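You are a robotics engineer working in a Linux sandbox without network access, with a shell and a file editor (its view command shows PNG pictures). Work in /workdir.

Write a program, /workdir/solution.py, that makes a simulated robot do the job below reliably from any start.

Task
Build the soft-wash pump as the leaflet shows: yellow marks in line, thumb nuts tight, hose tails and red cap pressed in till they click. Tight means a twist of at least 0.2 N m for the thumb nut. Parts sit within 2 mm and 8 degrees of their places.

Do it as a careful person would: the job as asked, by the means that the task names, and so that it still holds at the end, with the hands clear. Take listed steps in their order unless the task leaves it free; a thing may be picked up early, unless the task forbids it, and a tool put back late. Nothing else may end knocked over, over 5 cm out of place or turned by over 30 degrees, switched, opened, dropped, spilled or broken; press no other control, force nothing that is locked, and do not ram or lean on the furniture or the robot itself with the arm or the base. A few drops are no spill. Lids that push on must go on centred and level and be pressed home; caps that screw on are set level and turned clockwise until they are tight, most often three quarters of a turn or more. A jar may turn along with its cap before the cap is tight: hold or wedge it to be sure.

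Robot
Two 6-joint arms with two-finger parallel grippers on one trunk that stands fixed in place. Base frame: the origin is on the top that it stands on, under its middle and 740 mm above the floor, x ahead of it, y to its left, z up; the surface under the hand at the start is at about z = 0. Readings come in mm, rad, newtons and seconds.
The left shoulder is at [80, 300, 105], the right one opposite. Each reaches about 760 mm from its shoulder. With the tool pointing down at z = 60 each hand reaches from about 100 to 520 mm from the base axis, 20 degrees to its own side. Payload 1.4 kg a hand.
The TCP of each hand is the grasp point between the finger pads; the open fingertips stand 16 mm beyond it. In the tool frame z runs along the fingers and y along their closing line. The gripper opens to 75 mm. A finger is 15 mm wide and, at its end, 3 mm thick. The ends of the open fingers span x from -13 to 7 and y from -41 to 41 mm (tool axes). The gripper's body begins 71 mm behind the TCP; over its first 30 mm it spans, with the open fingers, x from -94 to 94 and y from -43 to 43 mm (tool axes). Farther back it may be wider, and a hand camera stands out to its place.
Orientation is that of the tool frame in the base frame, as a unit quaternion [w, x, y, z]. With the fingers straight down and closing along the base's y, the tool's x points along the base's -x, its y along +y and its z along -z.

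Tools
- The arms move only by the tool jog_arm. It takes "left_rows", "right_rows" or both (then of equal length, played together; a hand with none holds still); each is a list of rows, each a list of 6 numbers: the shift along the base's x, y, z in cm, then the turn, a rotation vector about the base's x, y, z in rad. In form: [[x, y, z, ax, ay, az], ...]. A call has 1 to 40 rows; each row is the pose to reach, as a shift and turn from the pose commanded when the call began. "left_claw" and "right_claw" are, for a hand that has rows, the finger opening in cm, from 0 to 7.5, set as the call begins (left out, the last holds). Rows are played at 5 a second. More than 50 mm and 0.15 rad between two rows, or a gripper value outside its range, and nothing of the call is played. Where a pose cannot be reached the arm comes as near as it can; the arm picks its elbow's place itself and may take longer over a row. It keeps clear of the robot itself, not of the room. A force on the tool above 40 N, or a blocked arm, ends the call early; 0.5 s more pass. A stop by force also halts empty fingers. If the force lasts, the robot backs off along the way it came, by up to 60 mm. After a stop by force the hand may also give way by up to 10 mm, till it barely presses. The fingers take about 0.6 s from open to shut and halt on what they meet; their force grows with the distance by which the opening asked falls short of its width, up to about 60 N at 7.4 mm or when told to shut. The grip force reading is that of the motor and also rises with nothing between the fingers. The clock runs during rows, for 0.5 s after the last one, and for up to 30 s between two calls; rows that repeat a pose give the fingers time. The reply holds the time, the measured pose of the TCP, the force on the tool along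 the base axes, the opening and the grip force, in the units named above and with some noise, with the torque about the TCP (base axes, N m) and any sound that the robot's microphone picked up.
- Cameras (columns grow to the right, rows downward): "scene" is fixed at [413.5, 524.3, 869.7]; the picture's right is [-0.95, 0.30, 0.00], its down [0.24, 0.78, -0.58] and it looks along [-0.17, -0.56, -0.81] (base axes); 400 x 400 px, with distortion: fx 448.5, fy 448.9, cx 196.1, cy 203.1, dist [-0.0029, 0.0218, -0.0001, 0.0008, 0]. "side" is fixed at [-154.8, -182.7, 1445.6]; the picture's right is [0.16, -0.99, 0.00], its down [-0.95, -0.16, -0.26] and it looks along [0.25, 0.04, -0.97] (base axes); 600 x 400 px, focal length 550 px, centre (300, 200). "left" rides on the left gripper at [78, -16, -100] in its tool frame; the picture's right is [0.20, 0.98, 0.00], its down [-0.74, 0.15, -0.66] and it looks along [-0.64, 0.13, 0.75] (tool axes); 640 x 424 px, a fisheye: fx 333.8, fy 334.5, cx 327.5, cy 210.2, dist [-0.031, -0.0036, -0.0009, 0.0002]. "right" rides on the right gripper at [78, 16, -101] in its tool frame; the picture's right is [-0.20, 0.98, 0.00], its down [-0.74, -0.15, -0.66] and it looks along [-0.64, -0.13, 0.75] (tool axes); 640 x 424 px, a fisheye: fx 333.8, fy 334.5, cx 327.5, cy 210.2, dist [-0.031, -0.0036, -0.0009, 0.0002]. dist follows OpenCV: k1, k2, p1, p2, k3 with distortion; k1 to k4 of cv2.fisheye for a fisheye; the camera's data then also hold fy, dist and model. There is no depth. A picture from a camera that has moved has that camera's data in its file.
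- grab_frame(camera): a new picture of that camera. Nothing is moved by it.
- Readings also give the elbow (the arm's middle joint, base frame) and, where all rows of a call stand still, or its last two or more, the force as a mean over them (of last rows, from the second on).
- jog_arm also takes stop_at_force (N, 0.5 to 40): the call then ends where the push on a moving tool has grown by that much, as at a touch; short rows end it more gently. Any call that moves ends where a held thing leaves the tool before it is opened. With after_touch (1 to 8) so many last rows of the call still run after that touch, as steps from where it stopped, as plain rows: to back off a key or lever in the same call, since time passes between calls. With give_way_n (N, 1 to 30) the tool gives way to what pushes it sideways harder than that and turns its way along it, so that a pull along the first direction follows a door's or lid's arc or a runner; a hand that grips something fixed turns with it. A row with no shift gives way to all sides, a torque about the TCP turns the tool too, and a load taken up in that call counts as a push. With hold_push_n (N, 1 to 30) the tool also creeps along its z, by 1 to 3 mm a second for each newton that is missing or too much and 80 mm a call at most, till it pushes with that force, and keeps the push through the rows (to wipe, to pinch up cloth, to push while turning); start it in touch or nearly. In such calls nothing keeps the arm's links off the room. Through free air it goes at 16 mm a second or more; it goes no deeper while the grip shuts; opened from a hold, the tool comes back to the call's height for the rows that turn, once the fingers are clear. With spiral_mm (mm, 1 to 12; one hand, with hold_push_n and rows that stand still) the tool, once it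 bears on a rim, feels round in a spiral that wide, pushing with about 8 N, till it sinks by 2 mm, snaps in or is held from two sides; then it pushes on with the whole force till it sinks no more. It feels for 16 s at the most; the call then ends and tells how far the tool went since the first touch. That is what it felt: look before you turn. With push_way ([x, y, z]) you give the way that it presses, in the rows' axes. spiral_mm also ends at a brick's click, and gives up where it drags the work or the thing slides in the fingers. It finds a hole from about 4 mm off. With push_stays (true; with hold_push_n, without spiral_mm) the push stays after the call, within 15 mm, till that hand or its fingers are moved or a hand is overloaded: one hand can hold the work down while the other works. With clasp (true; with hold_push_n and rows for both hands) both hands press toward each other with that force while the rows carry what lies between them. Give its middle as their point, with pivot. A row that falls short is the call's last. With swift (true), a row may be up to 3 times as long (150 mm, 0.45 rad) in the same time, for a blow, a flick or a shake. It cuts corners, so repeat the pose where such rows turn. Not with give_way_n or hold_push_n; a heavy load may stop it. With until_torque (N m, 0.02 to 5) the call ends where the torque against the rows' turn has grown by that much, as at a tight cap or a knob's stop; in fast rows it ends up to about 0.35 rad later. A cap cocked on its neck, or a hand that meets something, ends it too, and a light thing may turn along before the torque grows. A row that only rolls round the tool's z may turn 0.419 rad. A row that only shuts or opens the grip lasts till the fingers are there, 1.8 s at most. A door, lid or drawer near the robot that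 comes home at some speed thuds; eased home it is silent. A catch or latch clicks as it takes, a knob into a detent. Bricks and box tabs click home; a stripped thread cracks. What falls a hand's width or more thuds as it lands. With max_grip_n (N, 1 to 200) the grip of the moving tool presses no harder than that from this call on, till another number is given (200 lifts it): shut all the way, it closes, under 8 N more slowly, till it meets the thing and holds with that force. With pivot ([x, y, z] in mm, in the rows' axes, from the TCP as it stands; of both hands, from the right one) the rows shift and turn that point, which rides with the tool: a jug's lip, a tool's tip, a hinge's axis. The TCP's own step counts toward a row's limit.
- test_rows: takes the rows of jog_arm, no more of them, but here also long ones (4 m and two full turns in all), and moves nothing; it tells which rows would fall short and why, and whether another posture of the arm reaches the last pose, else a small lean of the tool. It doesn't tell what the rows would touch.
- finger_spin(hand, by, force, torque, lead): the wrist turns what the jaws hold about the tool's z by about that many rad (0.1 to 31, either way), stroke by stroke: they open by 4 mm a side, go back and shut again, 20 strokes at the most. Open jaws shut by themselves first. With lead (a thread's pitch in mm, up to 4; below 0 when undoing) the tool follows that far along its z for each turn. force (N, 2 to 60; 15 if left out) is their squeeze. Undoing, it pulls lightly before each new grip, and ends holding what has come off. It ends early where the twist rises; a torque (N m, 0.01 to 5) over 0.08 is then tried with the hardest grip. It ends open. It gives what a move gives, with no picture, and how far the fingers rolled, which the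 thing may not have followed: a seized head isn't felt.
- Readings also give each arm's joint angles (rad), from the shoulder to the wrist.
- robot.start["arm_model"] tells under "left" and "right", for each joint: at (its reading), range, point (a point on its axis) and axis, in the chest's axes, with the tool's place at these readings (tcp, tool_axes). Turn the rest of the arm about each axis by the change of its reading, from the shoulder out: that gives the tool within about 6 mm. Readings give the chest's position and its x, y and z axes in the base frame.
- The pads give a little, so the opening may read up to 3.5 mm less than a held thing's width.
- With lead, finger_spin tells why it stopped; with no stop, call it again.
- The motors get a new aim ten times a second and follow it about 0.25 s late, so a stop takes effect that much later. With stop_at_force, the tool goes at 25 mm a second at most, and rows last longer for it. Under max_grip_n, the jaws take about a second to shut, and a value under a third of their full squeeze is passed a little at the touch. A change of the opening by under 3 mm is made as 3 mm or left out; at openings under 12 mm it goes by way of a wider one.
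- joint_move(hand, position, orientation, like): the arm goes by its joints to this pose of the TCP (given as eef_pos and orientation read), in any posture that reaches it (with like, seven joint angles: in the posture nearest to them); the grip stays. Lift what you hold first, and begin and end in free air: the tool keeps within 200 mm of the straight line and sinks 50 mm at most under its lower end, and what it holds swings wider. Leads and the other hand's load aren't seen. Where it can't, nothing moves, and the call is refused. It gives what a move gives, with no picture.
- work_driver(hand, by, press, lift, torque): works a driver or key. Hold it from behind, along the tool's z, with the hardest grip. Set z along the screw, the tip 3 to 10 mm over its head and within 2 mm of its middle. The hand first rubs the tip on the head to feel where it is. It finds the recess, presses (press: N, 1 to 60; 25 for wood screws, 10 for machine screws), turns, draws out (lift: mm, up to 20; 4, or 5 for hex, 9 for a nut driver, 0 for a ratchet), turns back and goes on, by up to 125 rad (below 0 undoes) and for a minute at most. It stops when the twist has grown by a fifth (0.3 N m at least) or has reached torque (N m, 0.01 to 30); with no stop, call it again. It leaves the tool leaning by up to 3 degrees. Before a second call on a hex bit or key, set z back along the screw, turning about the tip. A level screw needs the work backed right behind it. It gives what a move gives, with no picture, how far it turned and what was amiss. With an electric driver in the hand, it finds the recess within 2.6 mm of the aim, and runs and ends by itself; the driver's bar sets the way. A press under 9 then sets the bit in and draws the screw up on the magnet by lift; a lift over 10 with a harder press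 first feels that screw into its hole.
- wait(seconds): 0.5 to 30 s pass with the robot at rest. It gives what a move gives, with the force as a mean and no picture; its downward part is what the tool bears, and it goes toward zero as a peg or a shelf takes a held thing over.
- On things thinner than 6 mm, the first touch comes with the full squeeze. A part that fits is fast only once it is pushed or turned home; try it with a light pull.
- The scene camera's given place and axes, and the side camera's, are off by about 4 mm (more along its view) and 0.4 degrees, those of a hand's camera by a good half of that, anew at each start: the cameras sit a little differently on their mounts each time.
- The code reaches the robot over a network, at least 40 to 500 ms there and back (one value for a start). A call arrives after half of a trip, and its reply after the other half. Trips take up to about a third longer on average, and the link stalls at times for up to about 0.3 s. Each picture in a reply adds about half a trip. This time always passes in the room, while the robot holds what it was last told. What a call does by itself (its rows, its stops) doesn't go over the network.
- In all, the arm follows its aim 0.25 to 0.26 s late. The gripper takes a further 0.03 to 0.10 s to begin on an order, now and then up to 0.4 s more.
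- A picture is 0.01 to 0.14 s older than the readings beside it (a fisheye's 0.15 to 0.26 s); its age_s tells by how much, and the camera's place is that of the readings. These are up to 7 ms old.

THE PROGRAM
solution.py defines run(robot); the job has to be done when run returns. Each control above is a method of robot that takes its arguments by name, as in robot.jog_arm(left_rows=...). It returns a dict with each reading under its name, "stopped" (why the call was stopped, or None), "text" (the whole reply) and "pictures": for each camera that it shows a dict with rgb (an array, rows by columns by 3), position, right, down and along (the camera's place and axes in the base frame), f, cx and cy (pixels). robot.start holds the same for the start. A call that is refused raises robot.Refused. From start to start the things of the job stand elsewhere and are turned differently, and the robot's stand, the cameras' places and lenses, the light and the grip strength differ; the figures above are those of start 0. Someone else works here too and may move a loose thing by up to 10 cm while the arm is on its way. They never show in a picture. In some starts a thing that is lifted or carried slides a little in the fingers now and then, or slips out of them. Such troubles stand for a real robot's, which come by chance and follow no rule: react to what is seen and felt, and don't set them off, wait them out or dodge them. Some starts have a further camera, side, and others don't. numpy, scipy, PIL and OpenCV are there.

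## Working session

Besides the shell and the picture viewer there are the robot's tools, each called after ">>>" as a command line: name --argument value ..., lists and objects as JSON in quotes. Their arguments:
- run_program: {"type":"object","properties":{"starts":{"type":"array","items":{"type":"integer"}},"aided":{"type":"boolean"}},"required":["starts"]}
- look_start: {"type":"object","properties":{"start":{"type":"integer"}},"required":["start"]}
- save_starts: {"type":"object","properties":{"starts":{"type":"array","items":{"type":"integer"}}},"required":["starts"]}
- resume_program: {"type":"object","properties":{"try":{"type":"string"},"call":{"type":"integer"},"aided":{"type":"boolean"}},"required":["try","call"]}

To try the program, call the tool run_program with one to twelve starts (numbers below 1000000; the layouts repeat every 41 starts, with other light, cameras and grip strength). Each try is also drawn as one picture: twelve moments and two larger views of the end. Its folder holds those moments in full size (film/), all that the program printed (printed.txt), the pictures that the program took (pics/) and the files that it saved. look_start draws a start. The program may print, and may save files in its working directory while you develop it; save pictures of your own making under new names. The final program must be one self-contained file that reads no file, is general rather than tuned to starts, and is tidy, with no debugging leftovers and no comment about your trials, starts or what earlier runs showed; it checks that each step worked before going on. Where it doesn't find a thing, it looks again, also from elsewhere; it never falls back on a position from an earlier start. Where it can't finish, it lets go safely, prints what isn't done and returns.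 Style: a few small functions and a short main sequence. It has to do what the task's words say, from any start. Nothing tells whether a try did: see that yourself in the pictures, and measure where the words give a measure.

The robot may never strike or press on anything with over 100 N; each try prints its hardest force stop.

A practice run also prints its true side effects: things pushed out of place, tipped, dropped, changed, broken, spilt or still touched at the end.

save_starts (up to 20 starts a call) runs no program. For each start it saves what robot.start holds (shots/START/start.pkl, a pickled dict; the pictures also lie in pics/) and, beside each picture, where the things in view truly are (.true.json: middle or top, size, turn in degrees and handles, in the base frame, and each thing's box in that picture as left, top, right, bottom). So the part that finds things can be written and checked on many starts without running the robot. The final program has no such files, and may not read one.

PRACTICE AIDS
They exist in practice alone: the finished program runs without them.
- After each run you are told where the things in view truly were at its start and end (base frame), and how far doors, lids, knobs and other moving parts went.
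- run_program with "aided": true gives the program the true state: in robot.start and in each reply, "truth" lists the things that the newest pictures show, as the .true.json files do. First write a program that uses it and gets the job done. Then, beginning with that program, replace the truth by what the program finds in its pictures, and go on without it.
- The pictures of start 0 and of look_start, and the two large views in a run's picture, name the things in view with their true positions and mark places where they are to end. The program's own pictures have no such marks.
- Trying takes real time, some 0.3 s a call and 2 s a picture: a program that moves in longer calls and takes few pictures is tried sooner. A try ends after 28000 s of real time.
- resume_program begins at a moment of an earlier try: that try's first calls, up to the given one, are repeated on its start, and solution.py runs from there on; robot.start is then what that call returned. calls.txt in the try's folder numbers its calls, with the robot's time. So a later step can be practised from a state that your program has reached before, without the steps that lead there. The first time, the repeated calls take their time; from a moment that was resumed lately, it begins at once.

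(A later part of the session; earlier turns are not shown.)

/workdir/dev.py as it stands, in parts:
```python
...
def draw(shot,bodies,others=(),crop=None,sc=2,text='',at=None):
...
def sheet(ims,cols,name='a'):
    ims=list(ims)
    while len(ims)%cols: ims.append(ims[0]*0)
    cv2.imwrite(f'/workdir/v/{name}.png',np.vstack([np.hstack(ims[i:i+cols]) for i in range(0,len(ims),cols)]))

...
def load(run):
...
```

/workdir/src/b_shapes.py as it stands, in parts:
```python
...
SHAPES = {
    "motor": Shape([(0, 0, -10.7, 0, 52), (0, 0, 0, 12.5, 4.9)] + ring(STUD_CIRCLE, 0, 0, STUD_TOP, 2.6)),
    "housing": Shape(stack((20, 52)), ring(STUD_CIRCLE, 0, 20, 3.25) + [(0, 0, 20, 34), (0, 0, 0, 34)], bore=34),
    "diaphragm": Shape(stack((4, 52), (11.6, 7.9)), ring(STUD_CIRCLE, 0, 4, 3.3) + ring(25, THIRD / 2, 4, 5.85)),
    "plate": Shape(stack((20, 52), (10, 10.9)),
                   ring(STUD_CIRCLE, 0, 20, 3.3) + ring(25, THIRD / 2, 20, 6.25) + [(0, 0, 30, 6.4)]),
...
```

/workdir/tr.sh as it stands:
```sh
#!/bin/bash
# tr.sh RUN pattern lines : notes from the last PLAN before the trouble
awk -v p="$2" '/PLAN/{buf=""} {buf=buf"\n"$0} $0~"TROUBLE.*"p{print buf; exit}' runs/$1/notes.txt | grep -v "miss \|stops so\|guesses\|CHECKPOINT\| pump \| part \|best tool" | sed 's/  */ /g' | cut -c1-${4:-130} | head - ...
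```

View /workdir/v/a.png

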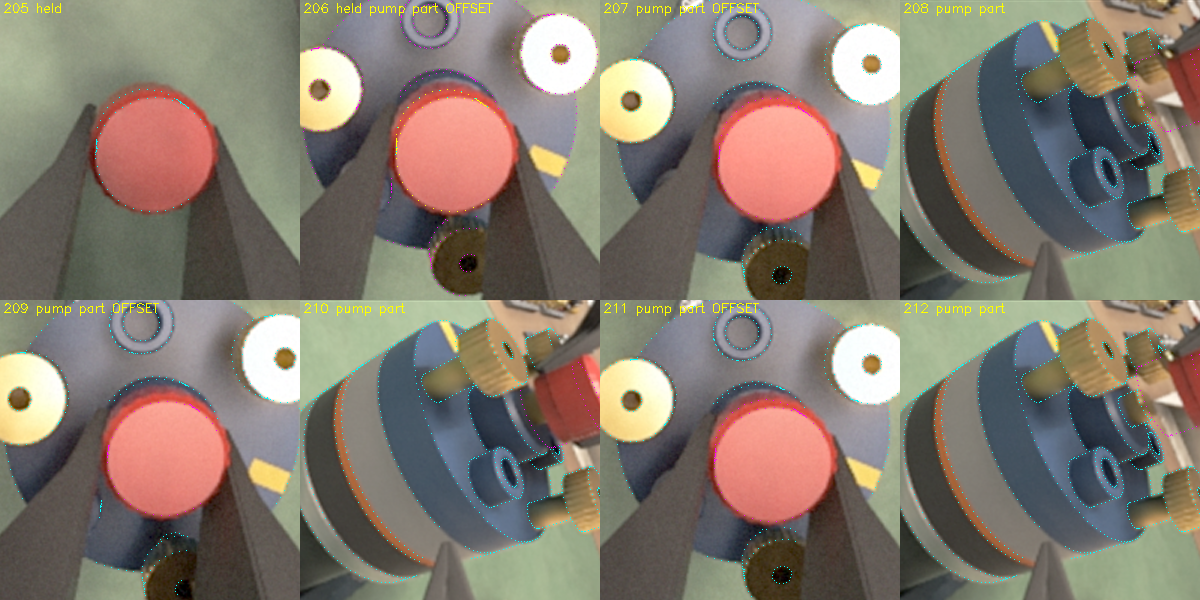

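```bash
cd /workdir && cat src/b_shapes.py; for r in 314 321; do echo == $r; ./tr.sh 044_start$r "did not go" 70 110 | grep -E "PLAN|OFFSET|peck|held|gap|TROUBLE|WATCH|locate"; done
```

```text
# ---------------------------------------------------------------- the parts

class Shape:
    """A body made of upright cylinders (x, y, low, high, radius) with round holes (x, y, height, radius)."""

    def __init__(self, solids, holes=(), bore=0.0):
        self.solids = np.array(solids, float)
        self.bore = bore
        self.radius = (np.hypot(*self.solids[:, :2].T) + self.solids[:, 4]).max()
        self.height = self.solids[:, 3].max()
        rims = [(x, y, z, r) for x, y, low, high, r in solids for z in (low, high)] + list(holes)
        points, tangents = [], []
        for x, y, z, r in rims:
            angles = np.linspace(0, 2 * np.pi, int(12 + 2 * r), endpoint=False)
            points += [polar(r, a, z) + (x, y, 0) for a in angles]
            tangents += [polar(1, a + np.pi / 2) for a in angles]
        self.rims, self.tangents = np.array(points), np.array(tangents)

    def edges(self, eye):
        """Points and directions of the rims and of the outline seen from the eye."""
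        points, tangents = [self.rims], [self.tangents]
        for x, y, low, high, r in self.solids:
            away = eye[:2] - (x, y)
            spread = np.arccos(min(1.0, r / (np.hypot(*away) + 1e-6)))
            count = int(2 + (high - low) / 2)
            rise = np.outer(low + (high - low) * (np.arange(count) + 0.5) / count, UP)
            for side in (-1, 1):
                points.append(polar(r, heading(away) + side * spread) + (x, y, 0) + rise)
                tangents.append(np.tile(UP, (count, 1)))
        return np.vstack(points), np.vstack(tangents)

    def hides(self, eye, points, skin=0.35):
        """Which of the points lie behind or inside the body, seen from the eye."""
        x, y, low, high, r = self.solids.T
        way = points - eye
        way[:, 2] = np.where(np.abs(way[:, 2]) < 1e-6, 1e-6, way[:, 2])
        square = (way[:, :2] ** 2).sum(1)[:, None] + 1e-9
        middle = -(way[:, :1] * (eye[0] - x) + way[:, 1:2] * (eye[1] - y)) / square
        miss = ((eye[0] - x) ** 2 + (eye[1] - y) ** 2) / square - middle ** 2
        half = np.sqrt(np.maximum((r - skin) ** 2 / square - miss, 0))
        ends = (low + skin - eye[2]) / way[:, 2:], (high - skin - eye[2]) / way[:, 2:]
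        enter = np.maximum(np.maximum(middle - half, np.minimum(*ends)), 0)
        leave = np.minimum(np.minimum(middle + half, np.maximum(*ends)), 1)
        hit = enter < leave
        if self.bore:
            free = np.sqrt(np.maximum((self.bore + skin) ** 2 / square - miss, 0))
            hit &= (enter < middle - free) | (leave > middle + free)
        return hit.any(1)

    def resting(self, tilt, yaw, place):
        """The body's frame when it rests at this tilt with its middle over the place."""
        turn = rot(UP * yaw) @ rot((0, tilt, 0))
        return pose(turn, place - turn[:, 2] * (1, 1, 0) * self.height / 2 - UP * (self.rims @ turn[2]).min())

    def balls(self, frame):
        """Balls (x, y, z, radius) along the body's rims, placed by the frame."""
        points = apply(frame, self.rims[::6])
        return np.c_[points, np.ones(len(points))]

    def distance(self, points):
        x, y, low, high, r = self.solids.T
        out = np.hypot(points[..., :1] - x, points[..., 1:2] - y)
        out = np.maximum(out - r, self.bore - out) if self.bore else out - r
        over = np.maximum(points[..., 2:] - high, low - points[..., 2:])
        return (np.hypot(np.maximum(out, 0), np.maximum(over, 0)) + np.minimum(np.maximum(out, over), 0)).min(-1)


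class Block:
    """A convex body: a box, with further faces (normal, point) cut off."""

    def __init__(self, low, high, *cuts):
        faces = [(e, high) for e in np.eye(3)] + [(-e, low) for e in np.eye(3)] + list(cuts)
        self.normals = unit(np.array([normal for normal, _ in faces], float))
        self.offsets = (self.normals * [point for _, point in faces]).sum(1)

    def distance(self, points):
        return (points @ self.normals.T - self.offsets).max(-1)

    def hides(self, eye, points, skin=0.0):
        height, rate = self.offsets - skin - self.normals @ eye, (points - eye) @ self.normals.T + 1e-9
        enter = np.where(rate < 0, height / rate, 0).max(1).clip(0)
        return enter < np.where(rate > 0, height / rate, 1).min(1).clip(None, 1)


class Balls:
    """A body made of balls."""

    def __init__(self, centres, radii):
        self.centres, self.radii = centres, radii

    def hides(self, eye, points, skin=0.0):
        away, way = self.centres - eye, points - eye
        along = unit(way) @ away.T
        nearest = along.clip(0, np.linalg.norm(way, axis=1, keepdims=True))
        return ((away ** 2).sum(1) - 2 * along * nearest + nearest ** 2 < (self.radii - skin) ** 2).any(1)


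def ring(radius, first, *rest, count=3):
    return [(*polar(radius, first + k * THIRD)[:2], *rest) for k in range(count)]


def stack(*steps):
    """Cylinders on one axis, from (height, radius) pairs going up."""
    tops = np.cumsum([height for height, _ in steps])
    return [(0, 0, top - height, top, radius) for top, (height, radius) in zip(tops, steps)]


STUD_CIRCLE, STUD_TOP = 43.0, 70.0
SHAPES = {
    "motor": Shape([(0, 0, -10.7, 0, 52), (0, 0, 0, 12.5, 4.9)] + ring(STUD_CIRCLE, 0, 0, STUD_TOP, 2.6)),
    "housing": Shape(stack((20, 52)), ring(STUD_CIRCLE, 0, 20, 3.25) + [(0, 0, 20, 34), (0, 0, 0, 34)], bore=34),
    "diaphragm": Shape(stack((4, 52), (11.6, 7.9)), ring(STUD_CIRCLE, 0, 4, 3.3) + ring(25, THIRD / 2, 4, 5.85)),
    "plate": Shape(stack((20, 52), (10, 10.9)),
                   ring(STUD_CIRCLE, 0, 20, 3.3) + ring(25, THIRD / 2, 20, 6.25) + [(0, 0, 30, 6.4)]),
    "cover": Shape(stack((18, 52), (16, 19), (9, 6.9)) + ring(37, -THIRD / 2, 18, 29.5, 9.8, count=2),
                   ring(STUD_CIRCLE, 0, 18, 3.3) + ring(37, -THIRD / 2, 29.5, 5.65, count=2)),
    "bearing": Shape(stack((12, 16)), [(0, 0, 12, r) for r in (5.3, 8.3, 13.45)], bore=5.3),
    "piston": Shape(stack((6.8, 5.15), (8.8, 8.9)), [(0, 0, 15.6, 5.4)]),
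    "inlet": Shape(stack((6, 5.25), (10, 7.7))),
    "outlet": Shape(stack((6, 5.25), (10, 7.7))),
    "nut": Shape(stack((20, 6.0), (12, 12.65)), [(0, 0, 0, 3.2), (0, 0, 32, 3.2)]),
    "tail": Shape(stack((10, 5.2), (11.3, 8.4), (20.7, 5.4)), [(0, 0, 42, 3.2)]),
    "cap": Shape(stack((23.3, 15.6))),
}

# Bare steel mirrors the mat, so these parts have a hue on some of their steps only.
VALVE = Shape(stack((0.5, 5.25), (5.5, 5.25), (10, 7.7)))
COATS = {"bearing": (Shape([(0, 0, 11, 12, 13.5)]), ["red"]), "inlet": (VALVE, ["grey", "mat", "green"]),
         "outlet": (VALVE, ["grey", "mat", "blue"])}

# For each kind: its hue, the share of it that has that hue, and the tilts at which it rests, the likeliest first.
Kind = namedtuple("Kind", "hue share rests")
LEVEL, FLIPPED = np.pi / 2, np.pi
KINDS = {
    "housing": Kind("grey", 0.65, [0]),
    "diaphragm": Kind("orange", 0.95, [0]),
    "plate": Kind("grey", 1.0, [0]),
    "cover": Kind("blue", 0.9, [0]),
    "bearing": Kind("red", 0.44, [0]),
    "piston": Kind("grey", 0.95, [0, LEVEL, 1.07, FLIPPED]),
    "inlet": Kind("green", 0.8, [0, LEVEL, 1.18, FLIPPED]),
    "outlet": Kind("blue", 0.85, [0, LEVEL, 1.18, FLIPPED]),
    "nut": Kind("brass", 0.88, [LEVEL, 1.24, 0, FLIPPED]),
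    "tail": Kind("grey", 0.95, [1.71, 0]),
    "cap": Kind("red", 0.82, [0, LEVEL]),
}
PLATES = ("housing", "diaphragm", "plate", "cover")
== 314
c945 PLAN tail right [ 319.4 -113.8 8.4] None
c956 #210 locate tail [-3.6 3.7 -0.8 -0.4 -0.3 0.7] sh 0.45/141
c959 #211 locate tail [ 2.6 -3.6 2. -0.7 -0.6 -1.7] sh 0.44/278
c965 #212 locate tail [ 0.2 -0.7 0.2 -0.3 -0.2 1.1] sh 0.41/410
c967 gap 15.50 16.50 49.60 1.53
c969 #213 held [-0. -0.1 -0.1 0. 0. 0. ] sh 0.29/99 sh 0.30/100
c973 #214 held [ 0.3 -0. 0. -0.2 -1.1 -0.3] sh 0.55/100 sh 0.54/100
c973 #214 OFFSET tail [-1.1 0.4 9.4] [ -2.3 1.2 101. ] step [ 0. -0.3 0.1 -0.3 -0. -0. ] [-3.4 1. -0.9]
c975 WATCH 244 [12.3 12. 11.1]
c981 #215 OFFSET tail [ 0.9 -1.2 7.6] [ -0.1 -0.2 100.9] step [ 0.5 -0.5 1.3 -0. -0.1 0. ] [-1.3 -0.2 -0.4]
c982 peck [-0. -0.6 -4.4] 2.50 [1.2 1.3 2.5]
c985 #217 OFFSET tail [-0.2 0.3 -3.6] [ 0.8 -1.9 100.9] step [-0. -0.5 0.3 -0.2 0. 0. ] [ 5.8 -2.3 4.4]
c990 #219 OFFSET tail [-0. 0.2 -3.5] [ 1.6 -2.3 100.9] step [ 0.1 -0.2 0. -0.1 0.1 0. ] [ 0.9 -3.5 1.4]
c994 #221 OFFSET tail [-0.1 0.1 -3.6] [ 1.1 -2.5 100.9] step [-0.1 -0. -0.1 -0.1 -0. 0. ] [-5. -0.3 0.6]
c1001 #223 OFFSET tail [ 0.4 -0.3 4.9] [ -0.4 0.4 101.1] step [ 0.2 -0.2 0.3 -0.1 0. 0. ] [-0.8 0.7 0.3]
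c1002 peck [-0.3 -0.3 -3.7] 2.50 [-4. 1.1 0.8]
c1005 #225 OFFSET tail [-0.1 -0.1 -3.5] [ 1. -1.9 101.1] step [-0.1 -0. -0.1 -0.2 0. 0. ] [1. 0.8 2.9]
c1010 #227 OFFSET tail [-0.1 -0.1 -3.5] [ 1.4 -2.2 101. ] step [-0.1 -0. 0. -0.1 -0. -0. ] [-4.8 -1.9 0.6]
c1014 #229 OFFSET tail [ 0.1 -0.1 -3.6] [ 1.7 -2.3 100.9] step [ 0.2 -0.1 -0.1 -0.1 0.1 0. ] [ 0.5 -3.3 2.6]
c1018 WATCH 237 [11.3 10.9 10.9]
c1025 #231 OFFSET tail [-1. -0.1 3.2] [ -0.1 0.7 100.9] step [-0.2 0.3 -0.3 -0.1 -0.2 0. ] [-0.2 0.3 0. ]
c1026 peck [ 0.6 -0.5 -4.1] 2.50 [1.1 0.4 0.7]
c1029 #233 OFFSET tail [-0. 0.2 -4.3] [ 1.2 -2.1 100.8] step [-0.1 0.1 -0.4 -0.2 -0. -0. ] [-0.7 0.1 0.9]
c1034 #235 OFFSET tail [-0.1 0.2 -4.2] [ 1.3 -2.3 100.8] step [ 0. -0. -0.1 -0.1 -0.1 -0. ] [-3.9 -0.1 0.6]
c1038 #237 OFFSET tail [-0.1 0.3 -4.4] [ 0.9 -2.4 100.8] step [ 0.1 -0. -0. -0.1 -0. -0. ] [-4. -0.8 0.3]
c1044 #239 OFFSET tail [0.5 0.2 4.4] [ -0.4 -0.1 100.9] step [ 0.2 0. 0.2 0.1 -0.2 -0. ] [-0.1 0.8 -0.3]
c1045 peck [ 0.2 -0.1 -4.6] 2.50 [-1.1 0.3 0.7]
c1048 #241 OFFSET tail [ 0.1 0.1 -4.2] [ 0.4 -1.5 100.8] step [-0. -0.2 -0.1 -0.1 -0.1 -0. ] [ 1.4 -1.3 2.6]
c1053 #243 OFFSET tail [ 0.1 0.2 -4.3] [ 0.9 -2. 100.8] step [ 0. 0. -0.1 -0.2 -0. -0. ] [-0.7 -3. 1.4]
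c1057 #245 OFFSET tail [ 0. 0.1 -4.3] [ 1. -2.3 100.7] step [-0. -0. -0. -0.1 -0. -0. ] [-0.7 -2.7 0.9]
c1060 WATCH 227 [10.6 9.3 9.2]
c1066 #247 OFFSET tail [ 1. -0.9 6.7] [ -0.2 0. 100.5] step [-0.1 -0.2 0.2 0.1 0.1 -0. ] [-0.7 -0.5 -0.1]
c1067 peck [-0.2 -0.4 -3.8] 2.50 [ 3.5 -1.1 2.2]
c1070 #249 OFFSET tail [ 0.1 -0.1 -4.1] [ 1.1 -2. 100.5] step [ 0.2 -0.1 -0. -0. 0.1 0. ] [-1.1 -2.3 1. ]
c1075 #251 OFFSET tail [ 0.2 -0.1 -4.1] [ 1.4 -2.3 100.4] step [ 0.2 -0.1 0. -0.1 0. -0. ] [ 0.1 -4.2 2.5]
c1079 #253 OFFSET tail [ 0.2 -0.2 -4. ] [ 0.8 -2.6 100.6] step [-0.1 -0. 0. -0. -0. -0. ] [-0.4 -2.7 2.9]
c1085 #255 OFFSET tail [-1.3 0.6 3. ] [ 0.1 0.5 100.9] step [ 0. 0. 0.2 0.1 0. -0. ] [-0.2 1. -0.7]
c1086 peck [ 0.1 0.1 -4.1] 2.50 [0.2 0.7 0.7]
c1089 #257 OFFSET tail [ 0.2 -0.2 -4.1] [ 0.4 -1.7 100.7] step [ 0. 0. -0.2 -0.1 0. -0. ] [ 1.5 -1.2 2.8]
c1093 #259 OFFSET tail [ 0.2 -0.1 -4.1] [ 1.1 -2.4 100.3] step [ 0. -0. -0. -0.1 0. -0. ] [-1.7 -0.5 0.8]
c1097 #261 OFFSET tail [ 0.2 -0.2 -4.1] [ 1.1 -1.9 100.2] step [ 0. -0.1 0.2 -0. -0. -0. ] [ 1.8 -4.2 3.1]
c1099 TROUBLE the tail did not go in
== 321
c1083 PLAN tail left [489.4 128.1 8.4] None
c1096 #234 locate tail [ 0.2 1.6 1.8 -0.5 0.5 -0.1] sh 0.58/148
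c1099 #235 locate tail [-0.2 -0.1 -0.8 -0.9 1. 0.2] sh 0.51/294
c1105 #236 locate tail [ 0.4 0.2 -0.7 -0.3 0.3 -0.4] sh 0.52/437
c1107 gap 15.40 16.50 48.80 0.60
c1109 #237 held [-0.2 0.5 -0.2 0.2 0.2 0.5] sh 0.34/112 sh 0.34/107
c1112 #238 held [-0.1 0.1 -0.1 0.2 0.4 0.5] sh 0.38/112 sh 0.44/108
c1112 #238 OFFSET tail [-3.5 2. 3.1] [ -0.1 -0.7 -79.3] step [ 0.8 1.9 -1.4 -0.1 -0. -0. ] [-1. -0.6 -0.5]
c1114 WATCH 223 [11.8 11.7 11.6]
c1120 #239 OFFSET tail [1.6 2. 6.3] [ 0.2 0.2 -79.2] step [-0.1 0.2 0. 0.1 0. -0. ] [-1.9 -0.6 -1.1]
c1121 peck [-0.5 -1.3 -4.3] 2.50 [-2.5 -1.3 1. ]
c1124 #241 OFFSET tail [-0.2 -1.2 -2.7] [ -1.1 -2.3 -78.9] step [ 0.2 0. 0.5 -0.1 0.2 -0. ] [1. 4.5 3.8]
c1128 #243 OFFSET tail [-0.3 -1.2 -2.9] [ -0.3 -1.5 -78.9] step [-0. -0.1 -0. -0. 0.1 -0. ] [-2.5 -1.2 2.9]
c1133 #245 OFFSET tail [ 0.5 -0.9 -3. ] [ -1.6 -1.5 -78.9] step [ 0.4 0.2 0.2 -0.1 0.1 -0. ] [-2.4 1.6 2.4]
c1139 #247 OFFSET tail [ 1.4 -1.2 3.5] [ -0.6 0.4 -79.2] step [ 0.1 -0.1 -0.1 0. -0. 0. ] [ 0.3 0.2 -0.3]
c1140 peck [-0.3 0.1 -1. ] 2.50 [2.7 2.6 2.1]
c1141 peck [ 0.1 -0.6 -4.4] 4 [-3. -0.6 2.1]
c1144 #249 OFFSET tail [ 0. -1. -2.9] [ -0.6 -2.5 -79.3] step [-0.1 -0.2 -0.1 0. 0. 0. ] [-0.7 0.3 1.4]
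c1149 #251 OFFSET tail [ 0.2 -0.8 -2.9] [ -1.2 -2.6 -79.7] step [ 0.1 -0.1 -0. -0. -0. 0. ] [2.5 0.8 2.7]
c1154 #253 OFFSET tail [ 0.1 -0.9 -3. ] [ -0.6 -2.3 -79.6] step [ 0. -0. 0.1 -0. 0. -0. ] [-2.7 -3.2 0.8]
c1157 WATCH 216 [12. 11.4 10.9]
c1163 #255 OFFSET tail [-0.4 0.5 5. ] [ -0.1 -0.2 -79.1] step [-0. -0.1 -0.1 0.1 0. 0. ] [ 0.4 -0.5 -0.9]
c1164 peck [ 0.1 -0.4 -3.4] 2.50 [ 1.5 -0.4 1.5]
c1167 #257 OFFSET tail [ 0.4 -1.9 -2.8] [ 0.6 -1.8 -79.2] step [ 0.2 -0.7 -0. 0.2 0. 0. ] [-1.9 -0.3 2.9]
c1171 #259 OFFSET tail [ 0.1 -1.7 -2.4] [ -0. -2.4 -79.7] step [-0.2 -0.3 0.4 0.1 -0.1 0. ] [-2.3 -2.5 2. ]
c1175 #261 OFFSET tail [2.7 1.1 0.4] [ -1.3 -2.9 -79.4] step [ 0. 0.2 -0.1 0. -0.2 0. ] [3.1 3.6 2.7]
c1180 #263 OFFSET tail [ 0.6 -0.6 5.8] [ 0.8 -0.2 -79.1] step [ 0.1 -0. 0.1 0. -0.1 -0. ] [2.6 1.2 0.7]
c1181 peck [-0.6 -1. -0.9] 2.50 [1.3 1.2 3.4]
c1182 peck [ 0.1 0. -1.9] 4 [ 4.6 -2.7 2.8]
c1183 peck [-0. 0. -3.8] 4 [ 2.5 -4.1 1.6]
c1186 #265 OFFSET tail [ 0.4 -1.8 -2.3] [ -0.5 -2.8 -79.3] step [ 0. 0. 0. 0.1 -0.1 0. ] [0.4 2.9 2. ]
c1190 #267 OFFSET tail [ 0.4 -1.7 -2.5] [ -0. -2.1 -79.2] step [ 0. -0.1 -0.1 0.1 -0.1 0. ] [-0.6 -0.7 2.6]
c1194 #269 OFFSET tail [ 0.4 -1.5 -2.5] [ 0.2 -2.1 -79.6] step [ 0. 0.1 0.1 0. -0.1 0. ] [ 0.8 -1.2 2. ]
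c1197 WATCH 217 [11.5 11.2 11. ]
c1203 #271 OFFSET tail [ 0.3 -0. 3.8] [ 0.1 -0.1 -79.4] step [ 0.1 0.1 0.1 -0. 0.1 -0. ] [ 2.5 1.2 -0.5]
c1204 peck [-1. 0. -0.] 2.50 [2.2 1.8 3.1]
c1205 peck [-1.6 0. -0.6] 4 [2.2 0.1 2.9]
c1206 peck [-2.7 1.5 -0.7] 4 [0.3 0.1 3.3]
c1207 peck [-0.5 0.4 -3.3] 4 [ 5. -3.7 0.5]
c1210 #273 OFFSET tail [ 0.5 -1.5 -2.4] [ 0.5 -2.5 -80. ] step [ 0.1 -0. 0. -0. -0.1 -0. ] [-2.6 -1. 1.7]
c1214 #275 OFFSET tail [ 0.6 -1.6 -2.6] [ 0.2 -2.1 -80.3] step [ 0. 0. 0. -0. 0. -0.] [-2.5 -0.7 0.5]
c1218 #277 OFFSET tail [0. 1.1 0.4] [ -0.8 -2.1 -80.4] step [-0.1 -0. -0. 0. 0. -0. ] [-0.5 -0.4 0.7]
c1223 #279 OFFSET tail [-2.1 -1.2 5.4] [ -0.1 0.3 -80.2] step [ 0.1 -0. -0. -0. 0. -0. ] [-0.3 0.5 -0.4]
c1224 peck [ 1.8 0.8 -0.5] 2.50 [-0.3 0.6 2.7]
c1225 peck [ 0.2 -1.1 -1. ] 4 [0.1 0.8 2.6]
c1226 peck [-0.6 -2.3 -1.4] 4 [3.8 1.4 2.5]
c1227 peck [-0.7 -3. -3.5] 4 [2.1 2. 3.2]
c1230 #281 OFFSET tail [ 0.6 -1.4 -2.4] [ -0.5 -2.6 -80.3] step [ 0. 0.1 0.1 -0. -0. -0. ] [-2.9 -1.8 1.8]
c1234 #283 OFFSET tail [ 2.4 -0.2 0.5] [ -0.4 -2.3 -80.3] step [ 0. -0. 0. -0. 0. -0.] [-1.2 -1.1 1.7]
c1235 TROUBLE the tail did not go in
```

```bash
cd /workdir && python3 show.py 044_start322 202-206 -n 3 -c 130 -s 3 2>&1 | tail -3
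```

```text
(no output)
```

View /workdir/v/a.png

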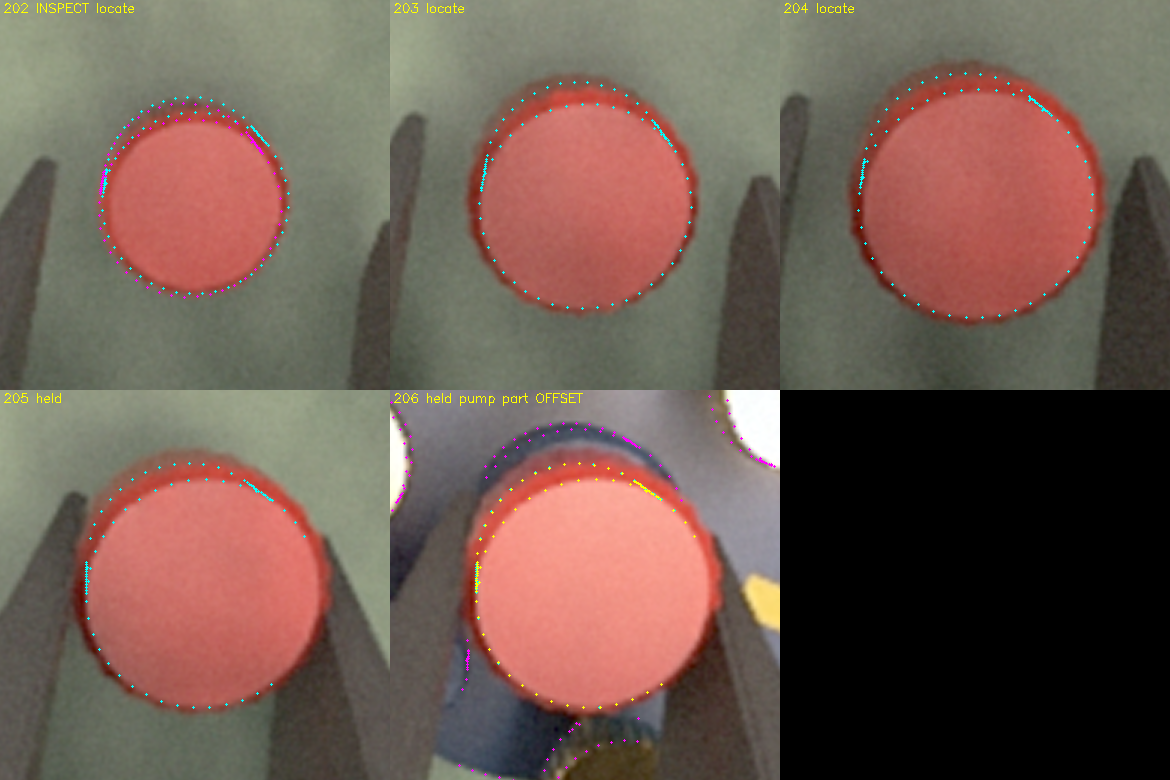

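```bash
cd /workdir && cat show.py dev.py | cut -c1-220; for r in 313 315 316 317 319 320 324 325; do grep -E "SEATED cap|locate cap|INSPECT cap" runs/044_start$r/notes.txt | sed 's/  */ /g' | cut -c1-110 | sed "s/^/$r /"; done
```

```text
# show.py RUN n n n ... [-c crop] : pictures with the fitted outlines
from dev import *
a=sys.argv[2:]; crop=0; sc=1.0; cols=3; plain='-p' in a
if plain: a.remove('-p')
for fl in ('-c','-s','-n'):
    if fl in a:
        i=a.index(fl); v=float(a[i+1]); del a[i:i+2]
        if fl=='-c': crop=int(v)
        elif fl=='-s': sc=v
        else: cols=int(v)
d=glob.glob(f'/workdir/runs/{sys.argv[1]}*')[0]; LOG=pickle.load(open(d+'/log.pkl','rb'))[1]
fs=sorted([f for f in glob.glob(d+'/pics/*.png') if f.endswith(('left.png','right.png'))],key=lambda f:int(f.split('/')[-1].split('_')[0]))[-len(LOG):]
ns=[k for x in a for k in (range(int(x.split('-')[0]),int(x.split('-')[1])+1) if '-' in x else [int(x)])]; ims=[]
for n in ns:
    e=LOG[n]; im=(255*(cv2.imread(fs[n])/255.)**.6).astype(np.uint8)
    m=(e['draw'][0].min(0)+e['draw'][0].max(0))/2 if e['draw'] and len(e['draw'][0]) else np.array([320,180])
    M=np.array([[sc,0,sc*(crop/2-m[0])],[0,sc,sc*(crop/2-m[1])]]) if crop else np.array([[sc,0,0],[0,sc,0.]]); M[:,2]+=(sc-1)/2*0
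    im=cv2.warpAffine(im,M,(int(crop*sc),)*2 if crop else (int(640*sc),int(424*sc)),flags=cv2.INTER_CUBIC)
    for px,col in zip([] if plain else e['draw'],[(255,255,0),(255,0,255),(0,255,255)]*3):
        for u in px@M[:,:2].T+M[:,2]: cv2.circle(im,tuple(np.round(u).astype(int)),0 if sc<2 else 1,col,-1)
    cv2.putText(im,f'{n} '+' '.join(t.split()[0] for t in e['text']),(3,12),0,0.42,(0,255,255),1); ims.append(im)
sheet(ims,min(cols,len(ims)))
import glob,pickle,json,sys
exec(''.join(open(f).read() for f in sorted(glob.glob('/workdir/src/[a-y]_*.py'))))
np.set_printoptions(suppress=True,linewidth=200,precision=2)
def draw(shot,bodies,others=(),crop=None,sc=2,text='',at=None):
    _,px,_=shot.outline(bodies,others) if bodies else (0,np.zeros((0,2)),0)
    im=(255*(shot.rgb[:,:,::-1].clip(0,255)/255.)**0.65).astype(np.uint8); im[shot.masked]=im[shot.masked]*0.8+(0,0,40)
    if crop:
        m=at if at is not None else ((px.min(0)+px.max(0))/2 if len(px) else np.array([320,150])); M=np.array([[sc,0,crop/2*sc-sc*m[0]],[0,sc,crop/2*sc-sc*m[1]]]); size=(int(crop*sc),)*2
    else: M=np.array([[sc,0,0],[0,sc,0.]]); size=(int(640*sc),int(424*sc))
    im=cv2.warpAffine(im,M,size,flags=cv2.INTER_CUBIC)
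    for u in px@M[:,:2].T+M[:,2]: cv2.circle(im,tuple(np.round(u).astype(int)),0 if sc<1.5 else 1,(255,255,0),-1)
    cv2.putText(im,text,(3,12),0,0.42,(0,255,255),1); return im
def sheet(ims,cols,name='a'):
    ims=list(ims)
    while len(ims)%cols: ims.append(ims[0]*0)
    cv2.imwrite(f'/workdir/v/{name}.png',np.vstack([np.hstack(ims[i:i+cols]) for i in range(0,len(ims),cols)]))

class FakeRobot:
    def __init__(s,st): s.start=st
def load(run):
    d=glob.glob(f'/workdir/runs/{run}')[0]
    st,LOG=pickle.load(open(d+'/log.pkl','rb'))[:2]
    if 'right' not in st['pictures'] or 'left' not in st['pictures']: st=pickle.load(open('/workdir/shots/%s/start.pkl'%d.split('start')[-1],'rb'))
    arms={h:Arm(FakeRobot(st),h) for h in HANDS}
    fs=sorted([f for f in glob.glob(d+'/pics/*.png') if not f.split('/')[-1].startswith('000_') and f.endswith(('left.png','right.png'))],key=lambda f:int(f.split('/')[-1].split('_')[0]))
    fs=fs[-len(LOG):]
    class L:
        def __len__(s): return len(LOG)
        def __getitem__(s,i):
            e=LOG[i]; pic=dict(st['pictures'][e['h']]); pic['rgb']=cv2.imread(fs[i])[:,:,::-1]
            sh=Shot(pic); a=arms[e['h']]; sh.arm,sh.angles,sh.gap,sh.frame,sh.n,sh.e=a,e['angles'],e['gap'],e['frame'],i,e
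            a.errors=e['errors']; sh.masked=np.unpackbits(e['masked']).reshape(424,640)>0; sh.file=fs[i]; return sh
    return arms,L()

import io,time
def checkpoint_of(path):
    st=pickle.load(open(path.rsplit('/',1)[0]+'/log.pkl','rb'))[0]; robot=FakeRobot(st)
    class U(pickle.Unpickler):
        def persistent_load(s,i): return robot if i=='robot' else st if i=='reply' else None if i=='none' else globals()[i[6:]] if i[0]=='c' else SHAPES[i[6:]]
    sc=U(open(path,"rb")).load()[1]; sc.vain=[]; return sc
def note(*a,**k): pass
DEG=np.array([1,1,1,57.3,57.3,57.3])
313 c947 #207 INSPECT cap cap [ 3. -0.6 -3.9] 0.00 0.67 0.69
313 c947 #207 locate cap [ 0.2 -0. -0.8 -1.2 -1.6 -1.1] sh 0.67/91
313 c950 #208 locate cap [-2.4 -0.1 2. -0.3 -0.8 1.5] sh 0.65/184
313 c960 #209 locate cap [ 0.8 0.3 0.6 -0.3 -1.7 5.1] sh 0.53/274
313 c984 #216 SEATED cap -0.9/0.57 2.2/0.62 6.7/0.52 8.4/0.49 58
313 c1002 #219 SEATED cap -1.0/0.81 2.3/0.50 4.8/0.35 10.7/0.27 69
315 c902 #193 INSPECT cap cap [-1.9 1.5 0. ] 0.00 0.72 0.67
315 c902 #193 locate cap [ 0. -0. -1.6 -0.4 -0. -0.3] sh 0.70/92
315 c905 #194 locate cap [ 2.3 -3.6 -2.4 -2. -1. 1.2] sh 0.62/184
315 c909 #195 locate cap [-0.1 -0.1 0.6 -1. -0.5 0.4] sh 0.55/274
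315 c913 #196 locate cap [ 0. 0.3 0.6 -0.6 -0.4 2.1] sh 0.52/274
315 c921 #197 locate cap [ 0.5 -0.9 -1.5 0.8 0.6 -3.9] sh 0.47/276
315 c945 #204 SEATED cap -0.5/0.45 2.3/0.55 4.2/0.41 8.6/0.41 62
315 c946 #205 SEATED cap 0.7/0.61 3.3/0.48 6.2/0.42 10.0/0.37 92
315 c964 #208 SEATED cap -0.6/0.85 2.5/0.48 5.5/0.35 9.8/0.35 71
316 c899 #196 INSPECT cap cap [ 1.1 1.7 -2.2] 0.00 0.71 0.65
316 c899 #196 locate cap [ 0.3 -0.1 -0.4 -0.1 -2.3 1.7] sh 0.63/92
316 c902 #197 locate cap [-3.4 -1. 3.1 -0.8 -0.6 -4.3] sh 0.48/184
316 c910 #198 locate cap [-1.5 -0.2 0.8 0.5 2. -6.3] sh 0.45/275
316 c920 #199 locate cap [-1.8 0.1 -0.4 0.3 2.1 -5.8] sh 0.61/276
316 c944 #206 SEATED cap -0.2/0.67 1.7/0.60 7.0/0.63 8.8/0.61 72
316 c962 #209 SEATED cap -0.8/0.77 2.1/0.50 5.2/0.38 9.1/0.46 69
317 c895 #194 INSPECT cap cap [3.3 3.6 0.5] 0.00 0.53 0.88
317 c898 #195 INSPECT cap cap [ 2.5 2.8 -2.1] 0.00 0.72 0.92
317 c901 #196 locate cap [ 0.7 1.1 0.6 0.1 -0.2 0.1] sh 0.48/91
317 c904 #197 locate cap [-2. -3.6 2.5 0.6 -1. -0.3] sh 0.59/182
317 c906 #198 locate cap [ 0.2 0.2 -0.4 -0.1 -0.1 -1. ] sh 0.57/273
317 c928 #205 SEATED cap -0.2/0.60 1.8/0.67 6.6/0.47 9.3/0.37 52
319 c1010 #212 INSPECT cap cap [-2.7 -1.7 0. ] 0.00 0.70 0.54
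319 c1010 #212 locate cap [ 0.5 -0. -0.9 -0.1 -1.1 0.3] sh 0.67/91
319 c1013 #213 locate cap [ 2.1 -0.2 -1. -0.3 -1.3 0.1] sh 0.61/184
319 c1019 #214 locate cap [ -1. -0.3 1. -0.6 2.3 -10.2] sh 0.50/276
319 c1023 #215 locate cap [-1.6 0.3 0.7 0.4 1.6 -7.5] sh 0.54/276
319 c1027 #216 locate cap [ 1.5 0.2 -0.7 0.6 0.6 -5.2] sh 0.56/276
319 c1051 #223 SEATED cap -0.1/0.74 2.3/0.70 7.7/0.60 10.3/0.40 57
319 c1069 #226 SEATED cap -1.0/0.74 1.7/0.48 6.1/0.27 10.1/0.22 69
320 c942 #202 INSPECT cap cap [ 2.6 0.2 -0. ] 0.00 0.62 0.82
320 c942 #202 locate cap [ 0.2 -0.3 -0.1 -1.2 -0.8 -1.7] sh 0.62/91
320 c945 #203 locate cap [ 0.2 0.3 0.3 -0.2 -0.9 3.5] sh 0.62/184
320 c947 #204 locate cap [ 1.1 -2.1 -0.7 -0.7 -0.7 -0.9] sh 0.45/275
320 c949 #205 locate cap [ 0. -0. 0. -0.3 -0.1 -2.1] sh 0.45/274
320 c971 #212 SEATED cap -0.3/0.57 1.9/0.61 7.5/0.56 10.4/0.44 44
320 c989 #215 SEATED cap -0.7/0.87 1.4/0.52 6.1/0.38 10.2/0.30 69
324 c953 #205 INSPECT cap cap [ 1. 0.5 -3.3] 0.00 0.62 0.77
324 c953 #205 locate cap [ 0. 0. -0.3 -0.4 -0.1 -0. ] sh 0.63/92
324 c956 #206 locate cap [-1.8 -0.7 1.6 -0.7 2.2 -2.3] sh 0.58/183
324 c966 #207 locate cap [-2.2 -0.2 2.1 0.3 0.8 -5.8] sh 0.47/276
324 c970 #208 locate cap [ 1.4 0.1 -1.8 -0.2 0.6 1.1] sh 0.58/275
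324 c1002 #217 SEATED cap -0.9/0.62 2.1/0.63 6.4/0.49 8.7/0.46 57
324 c1020 #220 SEATED cap -0.8/0.77 1.5/0.54 5.7/0.35 10.3/0.29 69
325 c923 #204 INSPECT cap cap [ 1.6 0.8 -2.7] 0.00 0.74 0.68
325 c923 #204 locate cap [ 0. -0.1 -0.3 -1.7 -0.4 0. ] sh 0.72/92
325 c926 #205 locate cap [ 0.3 0.6 1.3 -1.2 0.3 -3.2] sh 0.60/184
325 c930 #206 locate cap [-0. 0.4 0.7 -0.9 0.1 -0.8] sh 0.59/275
325 c936 #207 locate cap [ 0. -0.4 -0.4 -0. 0.2 -3.5] sh 0.54/274
325 c958 #214 SEATED cap -1.1/0.45 1.9/0.67 6.2/0.38 10.5/0.34 67
325 c977 #217 SEATED cap -0.9/0.87 1.9/0.45 4.9/0.41 9.9/0.29 69
```

```bash
cd /workdir && cat > q40.py <<'E'
from dev import *
ims=[]
for r,ns in (('313',(216,219)),('315',(205,208)),('316',(206,209)),('319',(223,226)),('320',(212,215)),('325',(214,217))):
    arms,L=load('044_start'+r)
    for n in ns:
        sh=L[n]; b,f=sh.e['fits'][-1]
        ims.append(draw(sh,[(SHAPES['cap'],f)],crop=100,sc=3.2,text=r+' %d'%n))
sheet(ims,4)
E
python3 q40.py; cat src/c_vision.py | sed -n 1,153p
```

```text
# ---------------------------------------------------------------- pictures

class Shot:
    """A picture of a hand camera, with the pose from which it was taken."""

    def __init__(self, picture):
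        self.rgb = cv2.GaussianBlur(picture["rgb"].astype(np.float32), (0, 0), 0.7)
        self.focal = np.array([picture["f"], picture["fy"]])
        self.centre = np.array([picture["cx"], picture["cy"]])
        self.bend = np.r_[np.array(picture["dist"])[::-1], 1.0]
        axes = np.array([picture["right"], picture["down"], picture["along"]]).T
        self.read = pose(Rotation.from_matrix(axes).as_matrix(), picture["position"])
        self.frame = self.read
        self.masked = np.zeros(self.rgb.shape[:2], bool)
        self.arm = self.angles = self.hues = None
        self.fingers = []

    def placed(self):
        """Sets the camera's pose by what is now known of the arm's errors."""
        self.frame = self.arm.tool(self.angles) @ self.arm.lens()
        return self

    def close_up(self):
        """The same shot for things between the fingers, which hide only what lies behind them."""
        view, tool = copy.copy(self), self.arm.tool(self.angles)
        view.masked = np.zeros_like(self.masked)
        view.fingers = [(block, tool @ at) for block, at in self.arm.fingers(self.gap + 1)]
        return view

    def project(self, points):
        local = apply(inv(self.frame), np.atleast_2d(points))
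        angle = np.arctan2(np.hypot(local[:, 0], local[:, 1]), local[:, 2])
        angle = np.minimum(angle, 1.5)
        return unit(local[:, :2]) * (angle * np.polyval(self.bend, angle ** 2))[:, None] * self.focal + self.centre

    def rays(self, pixels):
        flat = (np.atleast_2d(pixels) - self.centre) / self.focal
        angle = size = np.hypot(flat[:, 0], flat[:, 1])
        for _ in range(6):
            angle = size / np.polyval(self.bend, angle ** 2)
        return np.c_[unit(flat) * np.sin(angle)[:, None], np.cos(angle)] @ self.frame[:3, :3].T

    def on_level(self, pixels, height):
        rays = self.rays(pixels)
        return self.frame[:3, 3] + rays * ((height - self.frame[2, 3]) / np.minimum(rays[:, 2:], -1e-3))

    def shows(self, pixels):
        rows, columns = self.masked.shape
        column, row = np.round(pixels).astype(int).T
        inside = (column > 2) & (column < columns - 3) & (row > 2) & (row < rows - 3)
        inside &= np.hypot(*((pixels - self.centre) / self.focal).T) < 0.97
        return inside & ~self.masked[row.clip(0, rows - 1), column.clip(0, columns - 1)]

    def sample(self, pixels, image=None):
        pixels = pixels.astype(np.float32)
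        return cv2.remap(self.rgb if image is None else image, pixels[..., 0], pixels[..., 1], cv2.INTER_CUBIC,
                         borderMode=cv2.BORDER_REPLICATE)

    def outline(self, bodies, others=()):
        """The edges of the bodies that are in view: their points, pixels and normals in the picture."""
        eye = self.frame[:3, 3]
        found = [(frame, *shape.edges(apply(inv(frame), eye))) for shape, frame in bodies]
        points = np.vstack([apply(frame, p) for frame, p, _ in found])
        tangents = np.vstack([t @ frame[:3, :3].T for frame, _, t in found])
        pixels = self.project(points)
        seen = self.shows(pixels)
        for group, skin in ((bodies, 0.35), ([*others, *self.fingers], -1.5)):
            for shape, frame in group:
                seen[seen] = ~shape.hides(apply(inv(frame), eye), apply(inv(frame), points[seen]), skin)
        along = unit(self.project(points[seen] + 0.1 * tangents[seen]) - pixels[seen])
        return points[seen], pixels[seen], along[:, ::-1] * (-1, 1)

    def nearest_edges(self, pixels, normals, reach):
        """Along each normal, the offset to the most likely edge and how strong that edge is."""
        steps = np.arange(-reach - 1, reach + 1.01, 0.5)
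        line = pixels[:, None] + steps[:, None] * normals[:, None]
        side = (normals[:, ::-1] * (-1, 1))[:, None]
        profile = sum(self.sample(line + k * side) for k in (-1.2, 0, 1.2)) / 3
        slope = np.linalg.norm(profile[:, 2:] - profile[:, :-2], axis=2)
        before, at, after = slope[:, :-2], slope[:, 1:-1], slope[:, 2:]
        merit = ((at > before) & (at >= after)) * np.minimum(at, 20) * np.exp(-(steps[2:-2] / reach) ** 2)
        best = np.arange(len(pixels)), merit.argmax(1)
        fine = 0.25 * (before - after)[best] / np.minimum((before + after - 2 * at)[best], -1e-6)
        return steps[2:-2][best[1]] + fine.clip(-0.25, 0.25), at[best] * (merit[best] > 0)

    def best_shift(self, pixels, normals, reach, slack=3):
        """The shift of an outline at which it meets the most edges that run its way, and its score."""
        low = np.floor(pixels.min(0)).astype(int) - reach - 4
        size = np.ceil(pixels.max(0)).astype(int) + reach + 5 - low
        window = cv2.warpAffine(self.rgb, np.c_[np.eye(2), -low], tuple(size), borderMode=cv2.BORDER_REPLICATE)
        dx, dy = (cv2.Sobel(window, -1, *order, scale=0.125) for order in ((1, 0), (0, 1)))
        xx, xy, yy = (dx * dx).sum(2), (dx * dy).sum(2), (dy * dy).sum(2)
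        strength, way = np.sqrt(xx + yy), 0.5 * np.arctan2(2 * xy, xx - yy)
        strength = strength / (strength + 4)
        bins = np.round(np.arctan2(normals[:, 1], normals[:, 0]) * 12 / np.pi).astype(int) % 12
        total = np.zeros((2 * reach + 1,) * 2, np.float32)
        for k in np.unique(bins):
            match = strength * np.cos(way - k * np.pi / 12) ** 8
            match = cv2.blur(cv2.dilate(match, np.ones((slack, slack))), (3, 3))
            for column, row in np.round(pixels[bins == k] - low).astype(int):
                total += match[row - reach:row + reach + 1, column - reach:column + reach + 1]
        row, column = np.unravel_index(total.argmax(), total.shape)
        return np.array([column - reach, row - reach]), total.max() / len(pixels)


class Fit:
    """A pose found in pictures, what they tell about it, and the share of edges that were met."""

    def __init__(self, frame, information, share, count):
        self.frame, self.information, self.share, self.count = frame, information, share, count


def fit_edges(shots, bodies, frame, spread, reaches=(6, 4, 3, 2, 2), others=(), guess=None):
    """Moves the frame, in which the bodies are given, till their edges lie on those of the pictures.

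    spread is how far the frame may be from the guess: six standard deviations or an information matrix.
    """
    guess = frame if guess is None else guess
    prior = spread if np.ndim(spread) == 2 else np.diag(np.array(spread, float) ** -2)
    for reach in reaches:
        rows, offsets, strengths = [], [], []
        for shot in shots:
            points, pixels, normals = shot.outline([(shape, frame @ at) for shape, at in bodies], others)
            if len(points):
                offset, strength = shot.nearest_edges(pixels, normals, reach)
                slope = np.stack([((shot.project(points + 0.1 * e) - pixels) * normals).sum(1) * 10
                                  for e in np.eye(3)], 1)
                rows.append(np.c_[slope, np.cross(points - frame[:3, 3], slope)])
                offsets.append(offset)
                strengths.append(strength)
        if sum(map(len, offsets)) < 8:
            return Fit(frame, np.zeros((6, 6)), 0.0, 0)
        rows, offsets, strengths = np.vstack(rows), np.concatenate(offsets), np.concatenate(strengths)
        step, pull = np.zeros(6), prior @ between(frame, guess)
        for soft in (1.0, 0.6, 0.35, 0.25, 0.25):
            misses = offsets - rows @ step
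            weights = np.clip((strengths - 2) / 8, 0, 1) / (1 + (misses / (soft * reach)) ** 2) ** 2
            information = rows.T @ (rows * weights[:, None])
            step = np.linalg.solve(information + prior, rows.T @ (weights * offsets) + pull)
        frame = twisted(frame, step)
    return Fit(frame, information, np.mean((np.abs(misses) < 0.9) & (strengths > 2.5)), len(misses))


def search_edges(shot, bodies, frame, reach, others=(), slack=3):
    """The frame swung about the camera to where the bodies' edges match best, and the score there."""
    _, pixels, normals = shot.outline([(shape, frame @ at) for shape, at in bodies], others)
    if len(pixels) < 8:
        return frame, 0.0
    shift, score = shot.best_shift(pixels, normals, reach, slack)
    old, new = shot.rays([pixels.mean(0), pixels.mean(0) + shift])
    return turned(frame, np.cross(old, new), shot.frame[:3, 3]), score
```

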